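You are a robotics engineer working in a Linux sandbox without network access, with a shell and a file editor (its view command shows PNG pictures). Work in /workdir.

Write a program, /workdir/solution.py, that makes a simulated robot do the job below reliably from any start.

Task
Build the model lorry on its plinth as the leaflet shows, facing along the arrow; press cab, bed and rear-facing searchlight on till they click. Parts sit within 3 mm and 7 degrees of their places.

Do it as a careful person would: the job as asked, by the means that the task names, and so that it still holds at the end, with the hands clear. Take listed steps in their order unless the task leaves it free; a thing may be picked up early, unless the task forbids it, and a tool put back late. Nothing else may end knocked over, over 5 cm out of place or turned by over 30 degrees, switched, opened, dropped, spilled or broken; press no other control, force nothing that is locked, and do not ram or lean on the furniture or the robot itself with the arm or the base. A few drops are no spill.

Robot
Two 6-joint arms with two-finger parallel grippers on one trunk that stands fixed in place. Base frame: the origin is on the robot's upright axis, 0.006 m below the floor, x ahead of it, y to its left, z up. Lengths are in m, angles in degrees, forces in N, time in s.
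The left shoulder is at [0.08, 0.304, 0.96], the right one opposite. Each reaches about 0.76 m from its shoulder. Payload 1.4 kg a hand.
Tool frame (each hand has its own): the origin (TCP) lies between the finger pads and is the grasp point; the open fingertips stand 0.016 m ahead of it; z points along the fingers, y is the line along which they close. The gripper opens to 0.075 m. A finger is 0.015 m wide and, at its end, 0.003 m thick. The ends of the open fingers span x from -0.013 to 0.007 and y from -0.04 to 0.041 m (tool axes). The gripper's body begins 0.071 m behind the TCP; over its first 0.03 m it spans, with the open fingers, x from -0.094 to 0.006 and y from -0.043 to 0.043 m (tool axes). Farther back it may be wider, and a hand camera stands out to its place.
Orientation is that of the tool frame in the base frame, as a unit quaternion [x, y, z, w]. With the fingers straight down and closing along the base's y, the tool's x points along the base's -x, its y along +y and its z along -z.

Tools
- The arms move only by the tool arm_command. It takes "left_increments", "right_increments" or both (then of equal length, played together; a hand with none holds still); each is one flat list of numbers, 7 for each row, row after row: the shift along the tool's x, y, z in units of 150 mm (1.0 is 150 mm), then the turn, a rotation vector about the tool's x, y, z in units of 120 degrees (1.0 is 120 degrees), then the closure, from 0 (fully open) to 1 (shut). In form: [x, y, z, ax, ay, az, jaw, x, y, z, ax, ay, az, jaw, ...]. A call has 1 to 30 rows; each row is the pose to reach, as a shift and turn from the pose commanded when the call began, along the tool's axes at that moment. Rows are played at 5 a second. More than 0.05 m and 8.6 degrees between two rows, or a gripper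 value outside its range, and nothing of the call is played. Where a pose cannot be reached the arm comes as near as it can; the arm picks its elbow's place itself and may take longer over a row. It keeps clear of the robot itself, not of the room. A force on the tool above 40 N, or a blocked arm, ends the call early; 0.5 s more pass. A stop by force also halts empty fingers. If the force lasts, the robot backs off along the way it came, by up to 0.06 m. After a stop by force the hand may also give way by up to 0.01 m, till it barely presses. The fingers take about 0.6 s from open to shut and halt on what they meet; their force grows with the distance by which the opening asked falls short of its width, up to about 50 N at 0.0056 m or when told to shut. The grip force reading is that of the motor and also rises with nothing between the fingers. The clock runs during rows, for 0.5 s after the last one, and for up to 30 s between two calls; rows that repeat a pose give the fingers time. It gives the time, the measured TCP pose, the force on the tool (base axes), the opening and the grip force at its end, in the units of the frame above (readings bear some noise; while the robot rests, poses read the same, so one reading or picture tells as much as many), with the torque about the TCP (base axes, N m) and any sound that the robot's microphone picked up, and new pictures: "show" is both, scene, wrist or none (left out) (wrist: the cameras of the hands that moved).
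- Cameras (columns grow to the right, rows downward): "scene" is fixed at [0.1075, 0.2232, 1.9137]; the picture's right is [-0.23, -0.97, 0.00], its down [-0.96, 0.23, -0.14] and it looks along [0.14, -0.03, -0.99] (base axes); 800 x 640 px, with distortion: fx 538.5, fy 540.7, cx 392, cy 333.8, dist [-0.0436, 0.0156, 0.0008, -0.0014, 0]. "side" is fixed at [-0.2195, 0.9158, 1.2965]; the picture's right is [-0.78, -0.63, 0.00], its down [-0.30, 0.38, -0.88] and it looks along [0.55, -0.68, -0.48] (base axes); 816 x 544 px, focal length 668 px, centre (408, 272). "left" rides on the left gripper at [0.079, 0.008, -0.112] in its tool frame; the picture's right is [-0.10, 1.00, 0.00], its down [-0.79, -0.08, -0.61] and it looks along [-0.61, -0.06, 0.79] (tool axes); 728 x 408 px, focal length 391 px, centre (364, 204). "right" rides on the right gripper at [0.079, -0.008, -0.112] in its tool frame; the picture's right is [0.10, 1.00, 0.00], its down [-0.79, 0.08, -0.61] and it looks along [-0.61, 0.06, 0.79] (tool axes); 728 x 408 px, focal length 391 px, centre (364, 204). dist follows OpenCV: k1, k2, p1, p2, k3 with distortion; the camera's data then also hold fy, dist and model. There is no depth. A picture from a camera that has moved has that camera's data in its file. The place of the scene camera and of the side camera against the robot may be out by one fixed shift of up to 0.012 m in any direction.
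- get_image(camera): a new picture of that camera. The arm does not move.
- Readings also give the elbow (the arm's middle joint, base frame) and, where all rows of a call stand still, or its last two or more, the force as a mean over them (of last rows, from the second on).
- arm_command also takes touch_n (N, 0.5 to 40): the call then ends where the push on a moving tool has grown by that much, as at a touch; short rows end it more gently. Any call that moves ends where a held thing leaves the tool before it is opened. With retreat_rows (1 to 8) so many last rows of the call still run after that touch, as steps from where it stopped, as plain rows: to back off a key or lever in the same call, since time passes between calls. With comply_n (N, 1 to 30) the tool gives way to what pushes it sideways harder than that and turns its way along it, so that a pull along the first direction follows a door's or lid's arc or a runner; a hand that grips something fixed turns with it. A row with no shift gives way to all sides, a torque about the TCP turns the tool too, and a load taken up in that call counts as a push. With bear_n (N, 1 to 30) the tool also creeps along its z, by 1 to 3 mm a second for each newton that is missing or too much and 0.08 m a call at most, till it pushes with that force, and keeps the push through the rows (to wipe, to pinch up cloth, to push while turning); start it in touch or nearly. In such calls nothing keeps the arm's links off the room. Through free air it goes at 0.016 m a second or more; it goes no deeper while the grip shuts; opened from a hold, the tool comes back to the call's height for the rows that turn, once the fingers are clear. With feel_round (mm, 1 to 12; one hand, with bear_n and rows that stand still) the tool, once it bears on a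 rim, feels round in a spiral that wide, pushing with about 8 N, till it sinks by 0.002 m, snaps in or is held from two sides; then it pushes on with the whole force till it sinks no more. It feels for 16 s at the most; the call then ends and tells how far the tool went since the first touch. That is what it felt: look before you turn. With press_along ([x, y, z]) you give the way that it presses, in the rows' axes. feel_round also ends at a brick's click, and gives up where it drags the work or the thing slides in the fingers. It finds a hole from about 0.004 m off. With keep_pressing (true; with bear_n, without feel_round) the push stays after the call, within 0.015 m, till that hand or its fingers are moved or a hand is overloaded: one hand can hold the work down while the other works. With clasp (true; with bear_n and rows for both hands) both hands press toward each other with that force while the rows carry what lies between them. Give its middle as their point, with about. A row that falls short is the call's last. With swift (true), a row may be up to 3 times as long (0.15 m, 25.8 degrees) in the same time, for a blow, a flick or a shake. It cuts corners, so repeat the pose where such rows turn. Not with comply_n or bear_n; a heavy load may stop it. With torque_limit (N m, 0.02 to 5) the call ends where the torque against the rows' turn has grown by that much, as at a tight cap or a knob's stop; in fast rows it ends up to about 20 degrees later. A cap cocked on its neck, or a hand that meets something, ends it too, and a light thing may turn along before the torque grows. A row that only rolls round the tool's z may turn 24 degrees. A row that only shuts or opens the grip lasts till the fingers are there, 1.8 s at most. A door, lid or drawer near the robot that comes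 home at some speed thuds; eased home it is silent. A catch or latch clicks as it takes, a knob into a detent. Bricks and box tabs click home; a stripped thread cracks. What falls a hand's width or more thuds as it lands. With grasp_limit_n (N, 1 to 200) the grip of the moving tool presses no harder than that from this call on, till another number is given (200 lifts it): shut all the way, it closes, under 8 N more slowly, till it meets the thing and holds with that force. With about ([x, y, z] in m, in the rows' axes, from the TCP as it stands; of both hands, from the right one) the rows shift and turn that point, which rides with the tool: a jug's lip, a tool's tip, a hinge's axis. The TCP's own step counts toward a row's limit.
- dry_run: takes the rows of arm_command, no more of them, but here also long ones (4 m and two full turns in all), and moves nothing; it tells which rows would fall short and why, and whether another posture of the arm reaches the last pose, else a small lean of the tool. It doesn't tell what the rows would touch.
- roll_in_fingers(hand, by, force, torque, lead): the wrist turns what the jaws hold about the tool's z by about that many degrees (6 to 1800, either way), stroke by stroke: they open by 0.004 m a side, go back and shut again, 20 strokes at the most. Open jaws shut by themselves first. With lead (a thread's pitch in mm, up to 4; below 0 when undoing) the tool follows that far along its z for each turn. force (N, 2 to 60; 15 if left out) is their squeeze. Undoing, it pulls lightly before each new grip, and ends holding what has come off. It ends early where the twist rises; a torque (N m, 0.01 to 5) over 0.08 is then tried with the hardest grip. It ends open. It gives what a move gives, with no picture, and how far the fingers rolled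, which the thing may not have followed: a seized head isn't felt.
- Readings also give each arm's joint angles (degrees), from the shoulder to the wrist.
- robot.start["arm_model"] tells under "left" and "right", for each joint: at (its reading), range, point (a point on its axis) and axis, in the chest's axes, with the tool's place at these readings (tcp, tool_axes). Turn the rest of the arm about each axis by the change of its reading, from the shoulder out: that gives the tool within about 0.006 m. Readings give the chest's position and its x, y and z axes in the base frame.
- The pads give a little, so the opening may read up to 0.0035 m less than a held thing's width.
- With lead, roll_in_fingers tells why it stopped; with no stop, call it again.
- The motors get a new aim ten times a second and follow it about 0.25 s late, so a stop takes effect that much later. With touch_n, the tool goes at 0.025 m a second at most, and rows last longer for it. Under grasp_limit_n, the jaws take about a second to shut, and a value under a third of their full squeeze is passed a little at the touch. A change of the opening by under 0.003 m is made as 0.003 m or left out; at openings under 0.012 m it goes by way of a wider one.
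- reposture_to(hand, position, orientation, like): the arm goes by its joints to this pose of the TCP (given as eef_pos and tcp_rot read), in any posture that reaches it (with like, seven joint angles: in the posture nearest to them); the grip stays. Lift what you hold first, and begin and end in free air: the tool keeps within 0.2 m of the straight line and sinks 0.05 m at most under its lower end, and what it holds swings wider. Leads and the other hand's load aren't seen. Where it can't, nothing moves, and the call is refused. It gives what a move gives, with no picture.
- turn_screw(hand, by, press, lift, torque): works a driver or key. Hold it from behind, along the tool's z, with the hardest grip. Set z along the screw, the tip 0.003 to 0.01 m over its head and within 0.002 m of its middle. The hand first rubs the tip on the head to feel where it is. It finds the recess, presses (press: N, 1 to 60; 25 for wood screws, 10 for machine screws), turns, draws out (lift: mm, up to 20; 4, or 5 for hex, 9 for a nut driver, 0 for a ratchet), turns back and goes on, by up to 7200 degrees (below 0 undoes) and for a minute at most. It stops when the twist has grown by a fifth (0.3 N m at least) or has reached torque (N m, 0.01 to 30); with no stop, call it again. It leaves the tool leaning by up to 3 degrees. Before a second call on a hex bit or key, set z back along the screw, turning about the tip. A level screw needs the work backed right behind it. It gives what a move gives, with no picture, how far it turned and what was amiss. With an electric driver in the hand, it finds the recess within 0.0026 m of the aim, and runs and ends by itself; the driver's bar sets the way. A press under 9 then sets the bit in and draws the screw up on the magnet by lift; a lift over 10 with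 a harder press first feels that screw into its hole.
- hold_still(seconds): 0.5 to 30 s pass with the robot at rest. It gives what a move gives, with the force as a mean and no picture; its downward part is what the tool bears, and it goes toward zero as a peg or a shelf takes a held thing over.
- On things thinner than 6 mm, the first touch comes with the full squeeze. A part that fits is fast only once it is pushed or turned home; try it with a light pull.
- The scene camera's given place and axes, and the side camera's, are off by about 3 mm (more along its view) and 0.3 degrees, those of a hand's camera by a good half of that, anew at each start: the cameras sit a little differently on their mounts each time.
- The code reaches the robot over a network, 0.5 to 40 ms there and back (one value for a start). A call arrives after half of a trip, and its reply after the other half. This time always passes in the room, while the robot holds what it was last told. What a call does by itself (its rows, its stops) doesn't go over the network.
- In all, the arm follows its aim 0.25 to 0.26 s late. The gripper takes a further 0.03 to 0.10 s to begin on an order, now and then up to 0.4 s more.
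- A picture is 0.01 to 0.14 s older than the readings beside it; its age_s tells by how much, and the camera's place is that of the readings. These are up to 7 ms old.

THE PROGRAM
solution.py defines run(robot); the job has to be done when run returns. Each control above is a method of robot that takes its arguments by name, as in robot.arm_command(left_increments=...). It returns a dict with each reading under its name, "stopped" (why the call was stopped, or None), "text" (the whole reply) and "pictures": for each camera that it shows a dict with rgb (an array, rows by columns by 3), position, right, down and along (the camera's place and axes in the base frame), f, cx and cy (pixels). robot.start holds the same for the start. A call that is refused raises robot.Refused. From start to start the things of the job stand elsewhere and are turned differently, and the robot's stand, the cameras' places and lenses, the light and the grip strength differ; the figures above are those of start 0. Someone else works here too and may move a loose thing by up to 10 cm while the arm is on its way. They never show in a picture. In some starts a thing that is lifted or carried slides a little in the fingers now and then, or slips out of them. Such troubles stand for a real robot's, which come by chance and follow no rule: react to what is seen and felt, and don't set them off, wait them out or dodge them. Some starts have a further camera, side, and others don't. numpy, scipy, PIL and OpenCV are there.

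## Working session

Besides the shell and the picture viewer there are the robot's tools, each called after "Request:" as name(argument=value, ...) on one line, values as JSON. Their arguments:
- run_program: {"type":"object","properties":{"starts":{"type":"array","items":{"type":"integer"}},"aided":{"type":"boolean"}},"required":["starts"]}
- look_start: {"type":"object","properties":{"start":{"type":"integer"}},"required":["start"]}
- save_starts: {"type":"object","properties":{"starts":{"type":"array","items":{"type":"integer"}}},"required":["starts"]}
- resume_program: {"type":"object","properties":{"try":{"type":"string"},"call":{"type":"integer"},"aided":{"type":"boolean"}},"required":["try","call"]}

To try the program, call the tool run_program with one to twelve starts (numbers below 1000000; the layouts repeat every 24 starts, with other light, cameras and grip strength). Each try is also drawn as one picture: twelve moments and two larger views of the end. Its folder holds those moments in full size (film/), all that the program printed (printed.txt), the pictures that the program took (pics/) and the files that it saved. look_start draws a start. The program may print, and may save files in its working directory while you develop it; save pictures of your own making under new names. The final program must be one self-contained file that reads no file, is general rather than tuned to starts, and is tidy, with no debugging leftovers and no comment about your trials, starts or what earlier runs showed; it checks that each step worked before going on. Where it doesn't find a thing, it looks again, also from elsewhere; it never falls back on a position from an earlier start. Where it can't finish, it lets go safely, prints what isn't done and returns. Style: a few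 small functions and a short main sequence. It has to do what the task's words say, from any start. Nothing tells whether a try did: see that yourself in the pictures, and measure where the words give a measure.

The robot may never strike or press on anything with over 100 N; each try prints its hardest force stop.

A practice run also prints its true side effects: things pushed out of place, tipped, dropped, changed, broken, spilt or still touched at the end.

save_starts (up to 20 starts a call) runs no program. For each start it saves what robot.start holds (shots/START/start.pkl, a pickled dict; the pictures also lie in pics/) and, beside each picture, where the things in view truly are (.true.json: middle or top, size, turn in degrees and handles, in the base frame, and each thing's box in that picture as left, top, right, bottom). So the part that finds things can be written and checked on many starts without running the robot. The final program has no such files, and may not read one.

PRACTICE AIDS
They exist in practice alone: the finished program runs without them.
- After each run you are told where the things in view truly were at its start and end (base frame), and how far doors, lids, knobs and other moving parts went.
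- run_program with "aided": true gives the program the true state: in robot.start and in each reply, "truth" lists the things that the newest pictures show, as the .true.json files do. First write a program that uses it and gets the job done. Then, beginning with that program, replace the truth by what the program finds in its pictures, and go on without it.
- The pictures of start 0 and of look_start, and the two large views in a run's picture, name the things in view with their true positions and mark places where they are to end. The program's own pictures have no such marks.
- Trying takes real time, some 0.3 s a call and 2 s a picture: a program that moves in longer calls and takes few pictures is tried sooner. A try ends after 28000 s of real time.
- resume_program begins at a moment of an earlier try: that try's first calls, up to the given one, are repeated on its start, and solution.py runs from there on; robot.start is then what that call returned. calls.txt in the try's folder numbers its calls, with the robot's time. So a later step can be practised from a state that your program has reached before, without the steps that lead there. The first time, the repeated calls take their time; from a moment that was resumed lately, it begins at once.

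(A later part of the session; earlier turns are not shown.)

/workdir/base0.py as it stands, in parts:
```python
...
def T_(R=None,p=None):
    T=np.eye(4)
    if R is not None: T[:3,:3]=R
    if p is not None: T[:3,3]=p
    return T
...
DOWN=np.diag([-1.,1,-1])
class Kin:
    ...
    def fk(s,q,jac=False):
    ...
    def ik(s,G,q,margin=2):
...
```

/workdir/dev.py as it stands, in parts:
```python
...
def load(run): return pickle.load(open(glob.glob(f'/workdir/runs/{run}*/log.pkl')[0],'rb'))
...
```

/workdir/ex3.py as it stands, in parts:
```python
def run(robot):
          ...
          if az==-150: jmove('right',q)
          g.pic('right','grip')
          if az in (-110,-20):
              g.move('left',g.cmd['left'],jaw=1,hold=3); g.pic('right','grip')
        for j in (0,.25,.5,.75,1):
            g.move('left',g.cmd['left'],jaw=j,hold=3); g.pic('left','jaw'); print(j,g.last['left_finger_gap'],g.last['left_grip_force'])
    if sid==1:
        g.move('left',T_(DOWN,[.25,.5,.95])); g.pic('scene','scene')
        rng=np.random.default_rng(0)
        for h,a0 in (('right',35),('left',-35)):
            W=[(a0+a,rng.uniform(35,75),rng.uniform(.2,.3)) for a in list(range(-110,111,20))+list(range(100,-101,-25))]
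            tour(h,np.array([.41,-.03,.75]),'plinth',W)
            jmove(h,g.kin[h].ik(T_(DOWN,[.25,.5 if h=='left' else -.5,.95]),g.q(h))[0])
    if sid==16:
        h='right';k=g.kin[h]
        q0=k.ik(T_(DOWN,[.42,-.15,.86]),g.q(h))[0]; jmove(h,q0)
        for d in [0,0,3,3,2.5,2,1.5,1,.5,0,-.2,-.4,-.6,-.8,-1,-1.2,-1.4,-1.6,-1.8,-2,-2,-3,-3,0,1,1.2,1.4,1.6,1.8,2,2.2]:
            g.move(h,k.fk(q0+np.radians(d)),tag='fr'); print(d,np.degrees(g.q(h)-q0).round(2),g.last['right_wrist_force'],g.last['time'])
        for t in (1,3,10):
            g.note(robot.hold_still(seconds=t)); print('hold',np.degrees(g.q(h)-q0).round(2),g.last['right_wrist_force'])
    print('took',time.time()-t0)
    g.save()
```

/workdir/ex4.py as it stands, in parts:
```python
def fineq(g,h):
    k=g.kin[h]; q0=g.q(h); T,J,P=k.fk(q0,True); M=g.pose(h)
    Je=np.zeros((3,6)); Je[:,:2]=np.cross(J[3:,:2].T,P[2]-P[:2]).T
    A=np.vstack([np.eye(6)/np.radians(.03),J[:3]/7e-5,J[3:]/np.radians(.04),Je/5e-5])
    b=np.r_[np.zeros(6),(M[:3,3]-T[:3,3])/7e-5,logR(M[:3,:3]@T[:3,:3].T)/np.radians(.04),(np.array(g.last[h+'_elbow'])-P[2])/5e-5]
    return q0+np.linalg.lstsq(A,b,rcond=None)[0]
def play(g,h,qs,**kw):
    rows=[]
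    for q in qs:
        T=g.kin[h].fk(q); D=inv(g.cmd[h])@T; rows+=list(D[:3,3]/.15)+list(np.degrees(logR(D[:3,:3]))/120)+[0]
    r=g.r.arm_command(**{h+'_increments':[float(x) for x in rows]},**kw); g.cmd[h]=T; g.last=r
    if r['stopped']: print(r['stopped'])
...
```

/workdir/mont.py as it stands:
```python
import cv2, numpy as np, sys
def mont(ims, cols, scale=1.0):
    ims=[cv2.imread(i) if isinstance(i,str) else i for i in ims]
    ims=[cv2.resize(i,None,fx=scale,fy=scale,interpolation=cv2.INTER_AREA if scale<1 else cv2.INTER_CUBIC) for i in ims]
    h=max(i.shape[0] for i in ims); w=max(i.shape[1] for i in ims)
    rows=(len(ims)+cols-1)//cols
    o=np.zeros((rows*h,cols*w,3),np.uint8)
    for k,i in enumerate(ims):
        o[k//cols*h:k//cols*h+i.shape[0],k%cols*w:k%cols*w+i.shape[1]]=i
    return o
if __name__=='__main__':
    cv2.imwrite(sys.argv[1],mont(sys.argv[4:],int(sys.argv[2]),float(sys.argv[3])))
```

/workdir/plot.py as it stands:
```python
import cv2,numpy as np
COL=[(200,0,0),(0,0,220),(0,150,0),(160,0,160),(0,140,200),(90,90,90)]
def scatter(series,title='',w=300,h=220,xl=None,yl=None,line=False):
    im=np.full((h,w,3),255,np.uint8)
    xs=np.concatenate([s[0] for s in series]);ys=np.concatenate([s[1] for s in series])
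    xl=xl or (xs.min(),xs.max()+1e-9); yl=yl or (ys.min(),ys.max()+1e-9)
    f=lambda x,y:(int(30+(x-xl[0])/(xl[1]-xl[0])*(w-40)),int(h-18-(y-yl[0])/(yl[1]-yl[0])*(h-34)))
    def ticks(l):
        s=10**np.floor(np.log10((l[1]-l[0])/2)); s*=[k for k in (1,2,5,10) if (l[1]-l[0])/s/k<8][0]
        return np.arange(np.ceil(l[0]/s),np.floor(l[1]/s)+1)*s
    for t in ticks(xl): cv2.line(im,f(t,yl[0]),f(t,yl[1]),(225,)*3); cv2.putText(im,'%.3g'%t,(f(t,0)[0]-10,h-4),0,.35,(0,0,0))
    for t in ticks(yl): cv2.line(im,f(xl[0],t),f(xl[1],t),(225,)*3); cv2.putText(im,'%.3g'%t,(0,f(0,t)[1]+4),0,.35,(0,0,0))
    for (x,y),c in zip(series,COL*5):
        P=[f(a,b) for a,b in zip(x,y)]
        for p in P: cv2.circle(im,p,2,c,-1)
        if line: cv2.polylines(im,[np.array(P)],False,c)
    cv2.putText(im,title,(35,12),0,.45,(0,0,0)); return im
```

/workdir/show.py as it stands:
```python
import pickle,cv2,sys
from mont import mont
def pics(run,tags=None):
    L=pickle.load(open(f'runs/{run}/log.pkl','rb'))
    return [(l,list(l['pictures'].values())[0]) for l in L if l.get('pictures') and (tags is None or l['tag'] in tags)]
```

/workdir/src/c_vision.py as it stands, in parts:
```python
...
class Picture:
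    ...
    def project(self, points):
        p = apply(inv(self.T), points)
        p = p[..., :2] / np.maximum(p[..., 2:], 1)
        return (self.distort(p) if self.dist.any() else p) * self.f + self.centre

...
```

View /workdir/v/a.png

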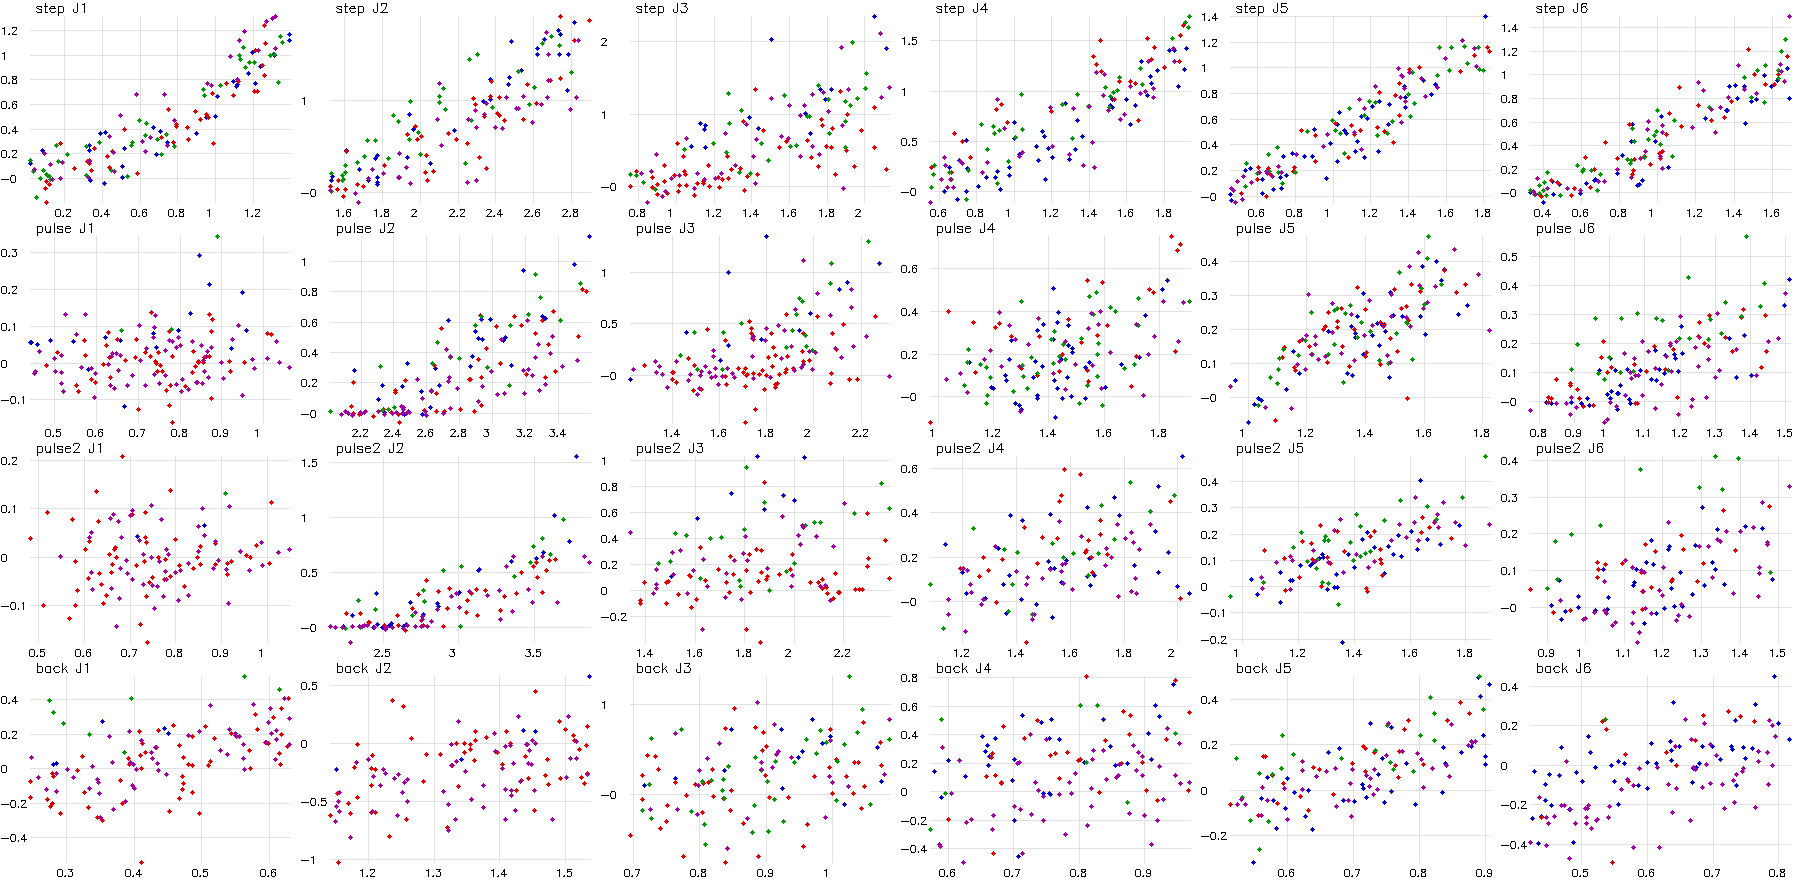

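```bash
cd /workdir; python3 - <<'E'
import pickle,numpy as np
np.set_printoptions(precision=2,suppress=True,linewidth=170)
d=pickle.load(open(f'runs/006_start16/fr.pkl','rb'))
for o in d[::24]: print(o[0],np.degrees(o[4]))
E
python3 - <<'E'
s=open('ex4.py').read()
s=s[:s.index("    rng=")]+'''    out=[]
    S=np.array([.4,1.9,1.15,.95,.85,.7])
    def go(tag,ds,**kw):
        play(g,h,[q0+np.radians(d) for d in ds],**kw); out.append((tag,np.array(ds[-1]),np.degrees(fineq(g,h)-q0),g.last[h+'_wrist_force']+g.last[h+'_torque'],g.last['time']))
    for j in range(6):
        e=np.eye(6)[j]
        go('c',[S*np.array([1,1,-1,1,1,1])*a for a in (1.3,0,-1.3,0,1.1,0,-1,0)])
        a=S[j]+1
        for d in np.r_[np.arange(0,a,.1),np.arange(a-2*S[j]*.7,-a,-.1)]: go(f'ramp{j}',[e*d])
        for i in range(6): go(f'rep{j}',[e*a]*2); go(f'rep{j}',[-e*a]*2)
    for i in range(6): go('all',[S*0,(S+1)*[1,1,-1,1,1,1]]); go('all',[S*0,-(S+1)*[1,1,-1,1,1,1]])
    pickle.dump(out,open('fr.pkl','wb'))
'''
open('ex5.py','w').write(s)
E
cat base0.py ex5.py > solution.py
```

```text
step [20.29 37.04 77.56 64.25 89.52 19.49]
step [20.09 39.22 76.36 64.39 89.85 19.41]
step [20.64 39.16 75.07 66.67 90.11 19.43]
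pulse [21.2  38.82 76.62 65.78 90.48 20.08]
pulse [21.48 38.69 76.69 65.81 90.01 20.71]
pulse [21.54 39.46 76.88 65.22 89.76 21.01]
pulse2 [21.61 38.57 76.37 66.09 89.71 21.04]
pulse2 [21.95 38.46 76.85 65.37 90.82 21.32]
pulse2 [21.86 38.77 75.87 66.08 89.36 20.7 ]
back [21.49 45.29 76.55 65.68 90.31 24.21]
back [20.85 53.81 75.25 67.95 90.6  26.33]
```

Request:
run_program(starts=[16], aided=true)

```text
start 16: the program ran to its end; ended at 303 s after 372 calls; force stops 0; side effects: none; picture: runs/007_start16/film.png
truly, at the start (base frame, m): wheel axle middle [0.57, 0.233, 0.753], turned 145.0 degrees; wheel axle middle [0.465, 0.222, 0.753], turned 23.0 degrees; wheel axle middle [0.604, 0.358, 0.753], turned 11.0 degrees; lorry chassis middle [0.334, 0.277, 0.749], turned -81.0 degrees; model radiator middle [0.536, -0.178, 0.752], turned 163.0 degrees; lorry bonnet middle [0.402, -0.159, 0.75], turned -92.0 degrees; spare wheel middle [0.367, 0.111, 0.739], turned 170.0 degrees; side board middle [0.534, -0.302, 0.754], turned -111.0 degrees; side board middle [0.568, -0.314, 0.754], turned -111.0 degrees; tail board middle [0.602, -0.327, 0.754], turned -111.0 degrees; lorry cab middle [0.379, -0.405, 0.756], turned -145.0 degrees; lorry bed middle [0.339, -0.003, 0.757], turned 22.0 degrees; searchlight middle [0.552, -0.428, 0.75], turned -132.0 degrees; slotted block middle [0.568, -0.314, 0.74], turned -111.0 degrees
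truly, at the end (base frame, m): wheel axle middle [0.57, 0.233, 0.753], turned 145.0 degrees; wheel axle middle [0.465, 0.222, 0.753], turned 23.0 degrees; wheel axle middle [0.604, 0.358, 0.753], turned 11.0 degrees; lorry chassis middle [0.334, 0.277, 0.749], turned -81.0 degrees; model radiator middle [0.536, -0.178, 0.752], turned 163.0 degrees; lorry bonnet middle [0.402, -0.159, 0.75], turned -92.0 degrees; spare wheel middle [0.367, 0.111, 0.739], turned 170.0 degrees; side board middle [0.534, -0.302, 0.754], turned -111.0 degrees; side board middle [0.568, -0.314, 0.754], turned -111.0 degrees; tail board middle [0.602, -0.327, 0.754], turned -111.0 degrees; lorry cab middle [0.379, -0.405, 0.756], turned -145.0 degrees; lorry bed middle [0.339, -0.003, 0.757], turned 22.0 degrees; searchlight middle [0.552, -0.428, 0.75], turned -132.0 degrees; slotted block middle [0.568, -0.314, 0.74], turned -111.0 degrees; leaflet middle [0.778, -0.05, 0.865], turned -84.0 degrees
```

```bash
cd /workdir; python3 - <<'E'
from plot import *; from mont import mont; import pickle
np.set_printoptions(precision=2,suppress=True,linewidth=170)
d=pickle.load(open(f'runs/007_start16/fr.pkl','rb'))
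ims=[]
for j in range(6):
    o=[x for x in d if x[0]==f'ramp{j}']
    c=np.array([x[1][j] for x in o]);m=np.array([x[2] for x in o])
    ims.append(scatter([(c,m[:,k]) for k in range(6)],f'J{j+1}',500,360,line=True))
    print(j,np.array([x[2][j]-x[1][j] for x in d if x[0]==f'rep{j}']))
cv2.imwrite('v/a.png',mont(ims,3))
print(np.array([x[2]-x[1] for x in d if x[0]=='all']).reshape(-1,12))
E
```

```text
0 [-0.03  0.11 -0.05  0.04 -0.11  0.03 -0.1  -0.04 -0.19 -0.03 -0.35 -0.08]
1 [-0.74  1.04 -0.77  0.89 -0.7   0.93 -0.75  1.55 -0.68  0.76 -0.72  1.07]
2 [-1.6   0.62 -1.21  0.1  -0.91  0.95 -1.4  -0.58 -1.24 -0.4  -1.07  0.55]
3 [-0.8   0.74 -0.68  1.14 -0.63  0.87 -0.76  0.97 -0.42  0.75 -0.53  0.3 ]
4 [-0.63  0.83 -0.64  0.89 -0.77  0.79 -0.49  0.62 -0.61  0.81 -0.45  0.66]
5 [-0.75  0.82 -0.85  0.61 -0.76  0.63 -0.65  0.34 -0.78  0.7  -0.9   0.45]
[[-0.4  -1.45  1.63 -1.27 -0.66 -0.87 -0.06  1.64 -0.77  0.83  1.01  0.71]
 [-0.2  -1.41  1.51 -1.01 -0.57 -0.56  0.28  1.88 -0.89  1.04  1.12  0.86]
 [ 0.   -0.87  0.92 -1.11 -0.59 -0.67  0.2   1.72 -0.86  0.9   1.19  0.78]
 [-0.09 -1.08  1.17 -1.04 -0.48 -0.46  0.11  2.03 -1.43  1.18  1.12  0.74]
 [-0.4  -1.02  0.95 -0.95 -0.82 -0.91 -0.13  1.94 -1.31  1.21  1.01  0.54]
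 [-0.2  -0.94  0.96 -1.19 -0.71 -0.89  0.03  1.39 -0.43  0.7   1.07  0.64]]
```

View /workdir/v/a.png

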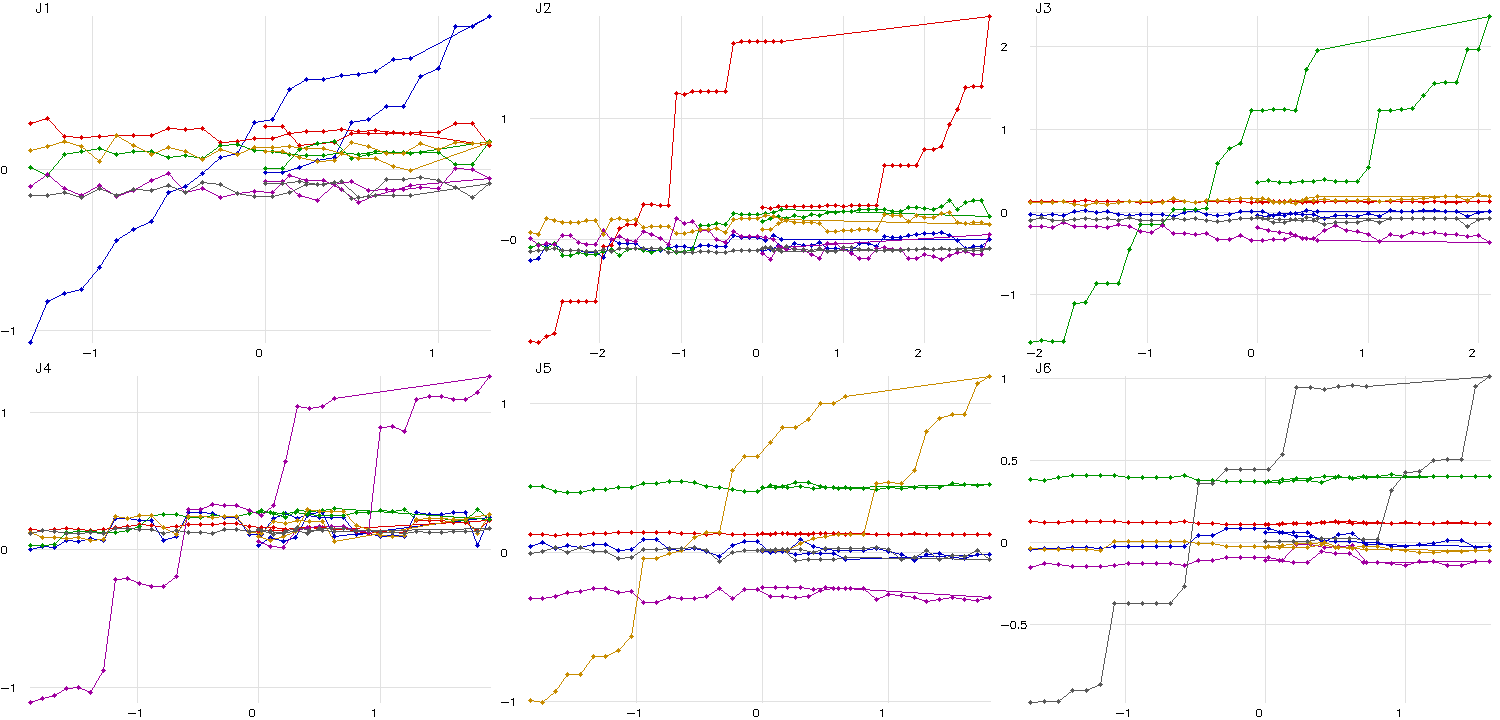

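```bash
cd /workdir; python3 - <<'E'
from plot import *; from mont import mont; import pickle
from base0 import *
np.set_printoptions(precision=2,suppress=True,linewidth=170)
d=pickle.load(open(f'runs/007_start16/fr.pkl','rb'))
k=Kin(pickle.load(open(f'shots/16/start.pkl','rb')),'right')
q0=k.ik(T_(DOWN,[.42,-.15,.88]),k.at)[0]
ims=[]
for j in range(6):
    o=[x for x in d if x[0]==f'ramp{j}']
    F=np.array([x[3] for x in o]);e=np.array([x[1]-x[2] for x in o]);n=np.arange(len(o))
    tau=np.array([-k.fk(q0+np.radians(x[2]),True)[1].T@np.array(x[3]) for x in o])
    ims.append(scatter([(n,tau[:,k]) for k in range(5)]+[(n,e[:,j])],f'J{j+1}',500,300,line=True))
cv2.imwrite('v/a.png',mont(ims,3))
print(np.diff([x[4] for x in d])[:60])
E
```

```text
[0.7 0.7 0.7 0.8 0.7 0.7 0.7 0.8 0.7 0.7 0.7 0.8 0.7 0.8 0.7 0.7 0.7 0.8 0.7 0.7 0.8 0.7 0.7 0.8 0.7 0.7 0.8 0.7 0.8 0.8 0.8 0.7 0.7 0.7 0.8 0.7 0.7 1.  0.9 0.9 1.1 0.9
 0.9 1.  0.9 0.9 0.9 1.  0.9 2.1 0.8 0.7 0.7 0.7 0.8 0.7 0.7 0.8 0.7 0.7]
```

View /workdir/v/a.png

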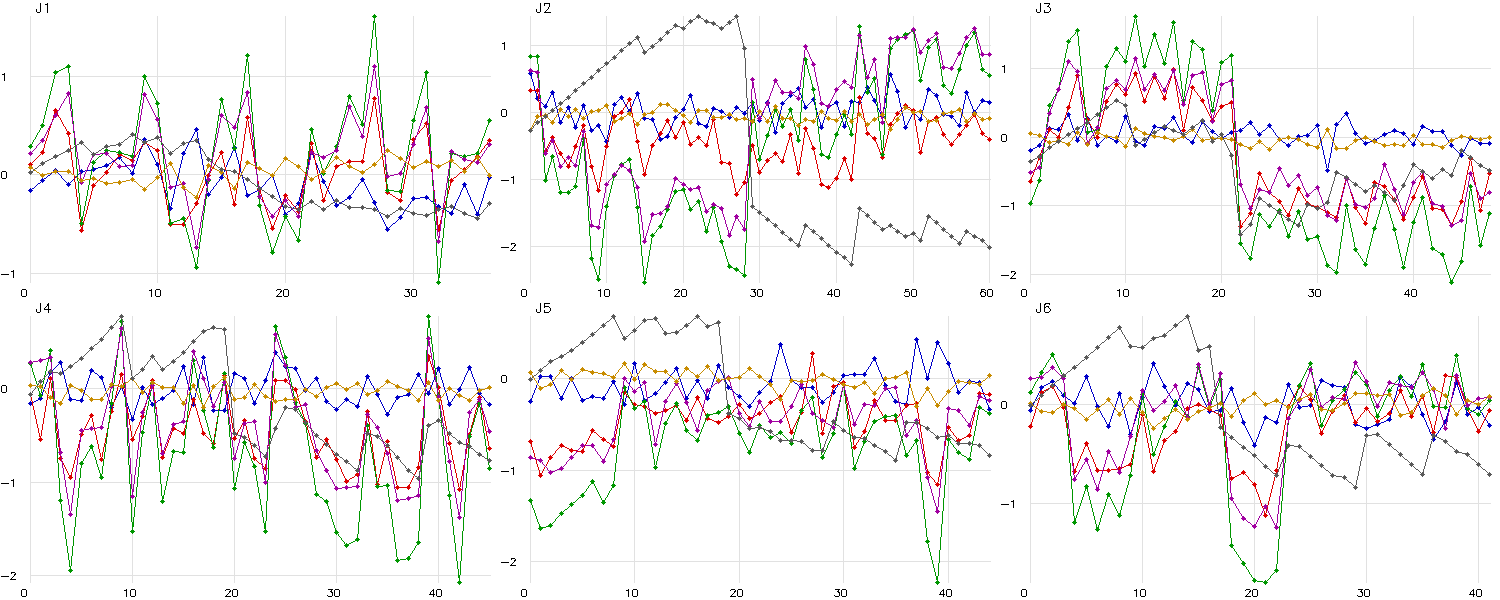

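```bash
cd /workdir; python3 - <<'E'
s=open('ex5.py').read()
s=s[:s.index("    for j in range(6):")]+'''    rng=np.random.default_rng(0)
    go('c',[S*np.array([1,1,-1,1,1,1])*a for a in (1.3,0,-1.3,0,1.1,0,-1,0)])
    def rec():
        g.last=robot.hold_still(seconds=1); out[-1]=out[-1]+(g.last[h+'_mean force'],np.degrees(fineq(g,h)-q0),g.last[h+'_eef_pos'])
    for i in range(25): go('zero',[np.zeros(6)]); rec()
    for i in range(25): go('tiny',[rng.normal(size=6)*.002]); rec()
    for i in range(25): go('small1',[np.eye(6)[2]*.3*(-1)**i]); rec()
    for i in range(25): go('small4',[np.eye(6)[2]*.3*(-1)**i]*4); rec()
    for i in range(25): go('tiny4',[np.eye(6)[2]*.3*(-1)**i+rng.normal(size=6)*.005 for _ in range(4)]); rec()
    for i in range(25): go('big',[np.eye(6)[2]*a*(-1)**i for a in (-1,0,1,1.5,2,2.5,3,3)]); rec()
    pickle.dump(out,open('fr.pkl','wb'))
'''
open('ex6.py','w').write(s)
E
cat base0.py ex6.py > solution.py
```

```text
(no output)
```

Request:
run_program(starts=[16], aided=true)

```text
start 16: the program ran to its end; ended at 412 s after 303 calls; force stops 0; side effects: none; picture: runs/008_start16/film.png
truly, at the start (base frame, m): wheel axle middle [0.57, 0.233, 0.753], turned 145.0 degrees; wheel axle middle [0.465, 0.222, 0.753], turned 23.0 degrees; wheel axle middle [0.604, 0.358, 0.753], turned 11.0 degrees; lorry chassis middle [0.334, 0.277, 0.749], turned -81.0 degrees; model radiator middle [0.536, -0.178, 0.752], turned 163.0 degrees; lorry bonnet middle [0.402, -0.159, 0.75], turned -92.0 degrees; spare wheel middle [0.367, 0.111, 0.739], turned 170.0 degrees; side board middle [0.534, -0.302, 0.754], turned -111.0 degrees; side board middle [0.568, -0.314, 0.754], turned -111.0 degrees; tail board middle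 [0.602, -0.327, 0.754], turned -111.0 degrees; lorry cab middle [0.379, -0.405, 0.756], turned -145.0 degrees; lorry bed middle [0.339, -0.003, 0.757], turned 22.0 degrees; searchlight middle [0.552, -0.428, 0.75], turned -132.0 degrees; slotted block middle [0.568, -0.314, 0.74], turned -111.0 degrees
truly, at the end (base frame, m): wheel axle middle [0.57, 0.233, 0.753], turned 145.0 degrees; wheel axle middle [0.465, 0.222, 0.753], turned 23.0 degrees; wheel axle middle [0.604, 0.358, 0.753], turned 11.0 degrees; lorry chassis middle [0.334, 0.277, 0.749], turned -81.0 degrees; model radiator middle [0.536, -0.178, 0.752], turned 163.0 degrees; lorry bonnet middle [0.402, -0.159, 0.75], turned -92.0 degrees; spare wheel middle [0.367, 0.111, 0.739], turned 170.0 degrees; side board middle [0.534, -0.302, 0.754], turned -111.0 degrees; side board middle [0.568, -0.314, 0.754], turned -111.0 degrees; tail board middle [0.602, -0.327, 0.754], turned -111.0 degrees; lorry cab middle [0.379, -0.405, 0.756], turned -145.0 degrees; lorry bed middle [0.339, -0.003, 0.757], turned 22.0 degrees; searchlight middle [0.552, -0.428, 0.75], turned -132.0 degrees; slotted block middle [0.568, -0.314, 0.74], turned -111.0 degrees; leaflet middle [0.778, -0.05, 0.865], turned -84.0 degrees
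```

```bash
cd /workdir; python3 - <<'E'
from plot import *; from mont import mont; import pickle
d=pickle.load(open(f'runs/008_start16/fr.pkl','rb'))[1:]
n=np.arange(len(d));F=np.array([x[5] for x in d]);Q=np.array([x[6] for x in d]);P=np.array([x[7] for x in d])*1000;P-=P[0];Q0=np.array([x[2] for x in d]);C=np.array([x[1] for x in d])
Q[125:]-=C[125:]
cv2.imwrite('v/a.png',mont([scatter([(n,F[:,k]) for k in range(3)],'F',1500,250,line=True),scatter([(n,Q[:,k]) for k in range(6)],'q',1500,350,line=True),scatter([(n,P[:,k]) for k in range(3)],'p',1500,200,yl=(-3,3),line=True)],1))
E
```

```text
(no output)
```

View /workdir/v/a.png

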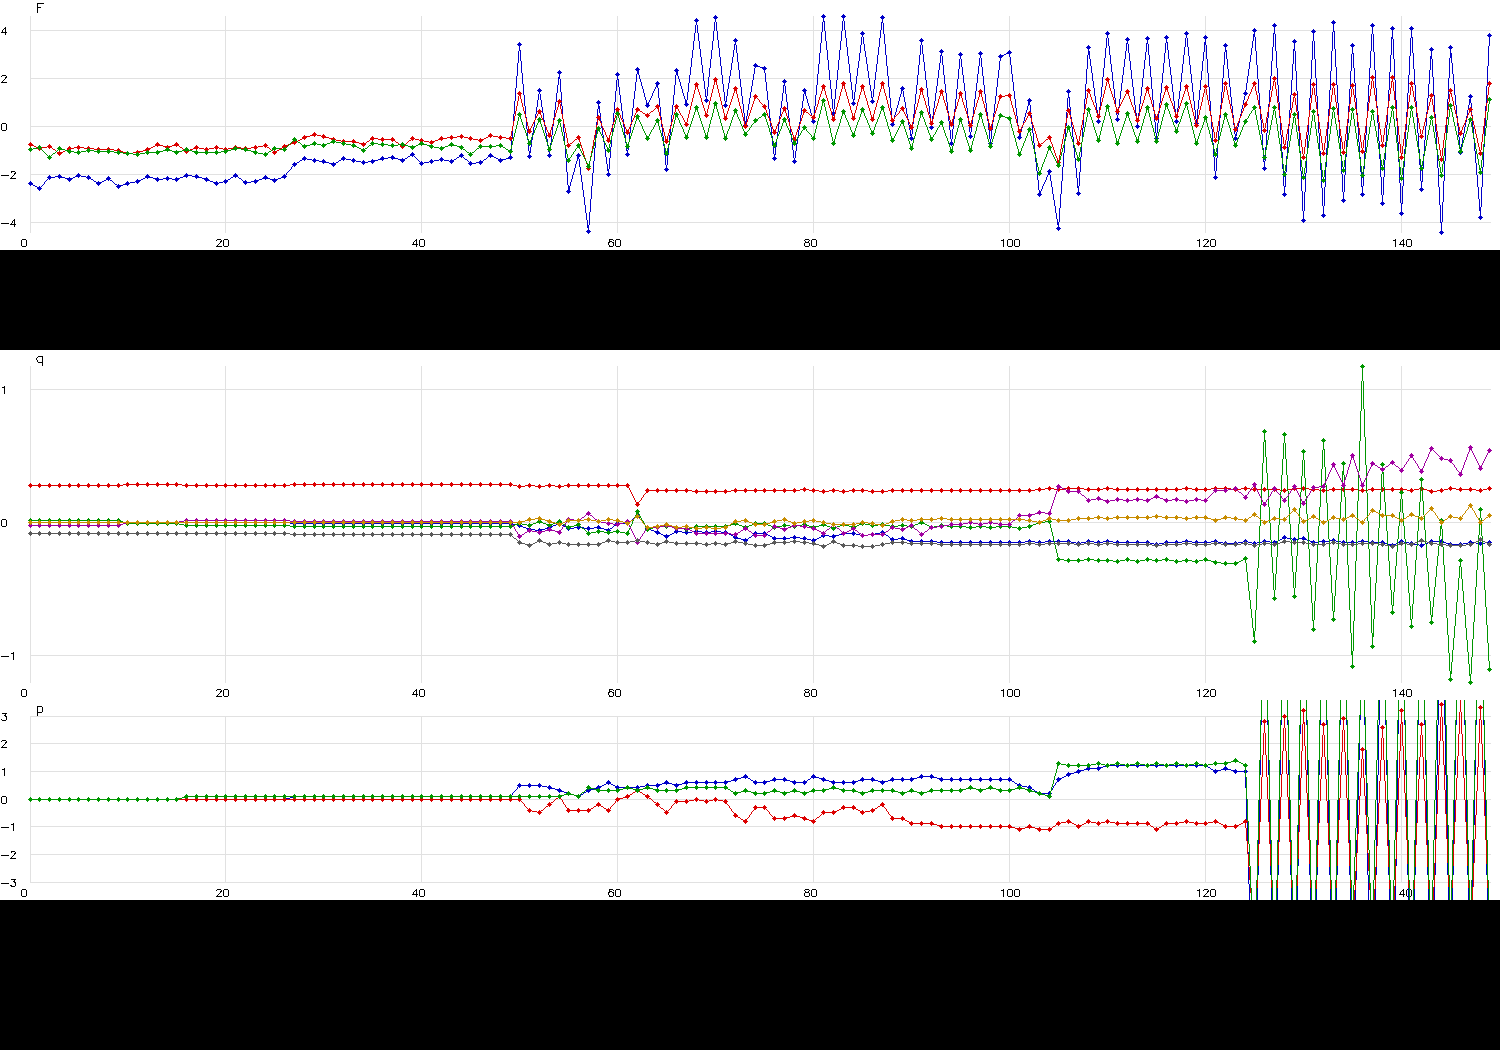

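```bash
cd /workdir; python3 - <<'E'
from show import *
import numpy as np
P=pics('005_start2'); print([(i,l['tag']) for i,(l,p) in enumerate(P)])
def crop(i,name,w,h):
    from ortho import project
    l,p=P[i]; c=[t for t in l['truth'] if t['name']==name][0]['centre']; u,v=project(p,c); u=int(u)+off; v=int(max(v-15,h))
    return p['rgb'][v-h:v+h,u-w:u+w][::-1,::-1,::-1]
off=0
ims=[crop(i,'searchlight',85,70) for i,(l,p) in enumerate(P) if l['tag']=='light']+[crop(i,'model radiator',85,70) for i,(l,p) in enumerate(P) if l['tag']=='rad']
cv2.imwrite('v/a.png',mont(ims,5,2.2))
ims=[p['rgb'][:190,190:540][::-1,::-1,::-1] for l,p in P if l['tag'] in ('block','bed','cab')]
cv2.imwrite('v/b.png',mont([ims[i] for i in (0,1,2,3,5,6,7,8,9)],3,1.7))
E
```

```text
[(0, 'bonnet'), (1, 'bonnet'), (2, 'bonnet'), (3, 'bonnet'), (4, 'bonnet'), (5, 'bonnet'), (6, 'bonnet'), (7, 'bonnet'), (8, 'light'), (9, 'light'), (10, 'light'), (11, 'light'), (12, 'light'), (13, 'light'), (14, 'light'), (15, 'rad'), (16, 'rad'), (17, 'rad'), (18, 'rad'), (19, 'rad'), (20, 'rad'), (21, 'rad'), (22, 'rad'), (23, 'block'), (24, 'block'), (25, 'block'), (26, 'block'), (27, 'block'), (28, 'bed'), (29, 'bed'), (30, 'bed'), (31, 'cab'), (32, 'cab'), (33, 'cab'), (34, 'chassis'), (35, 'chassis')]
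```

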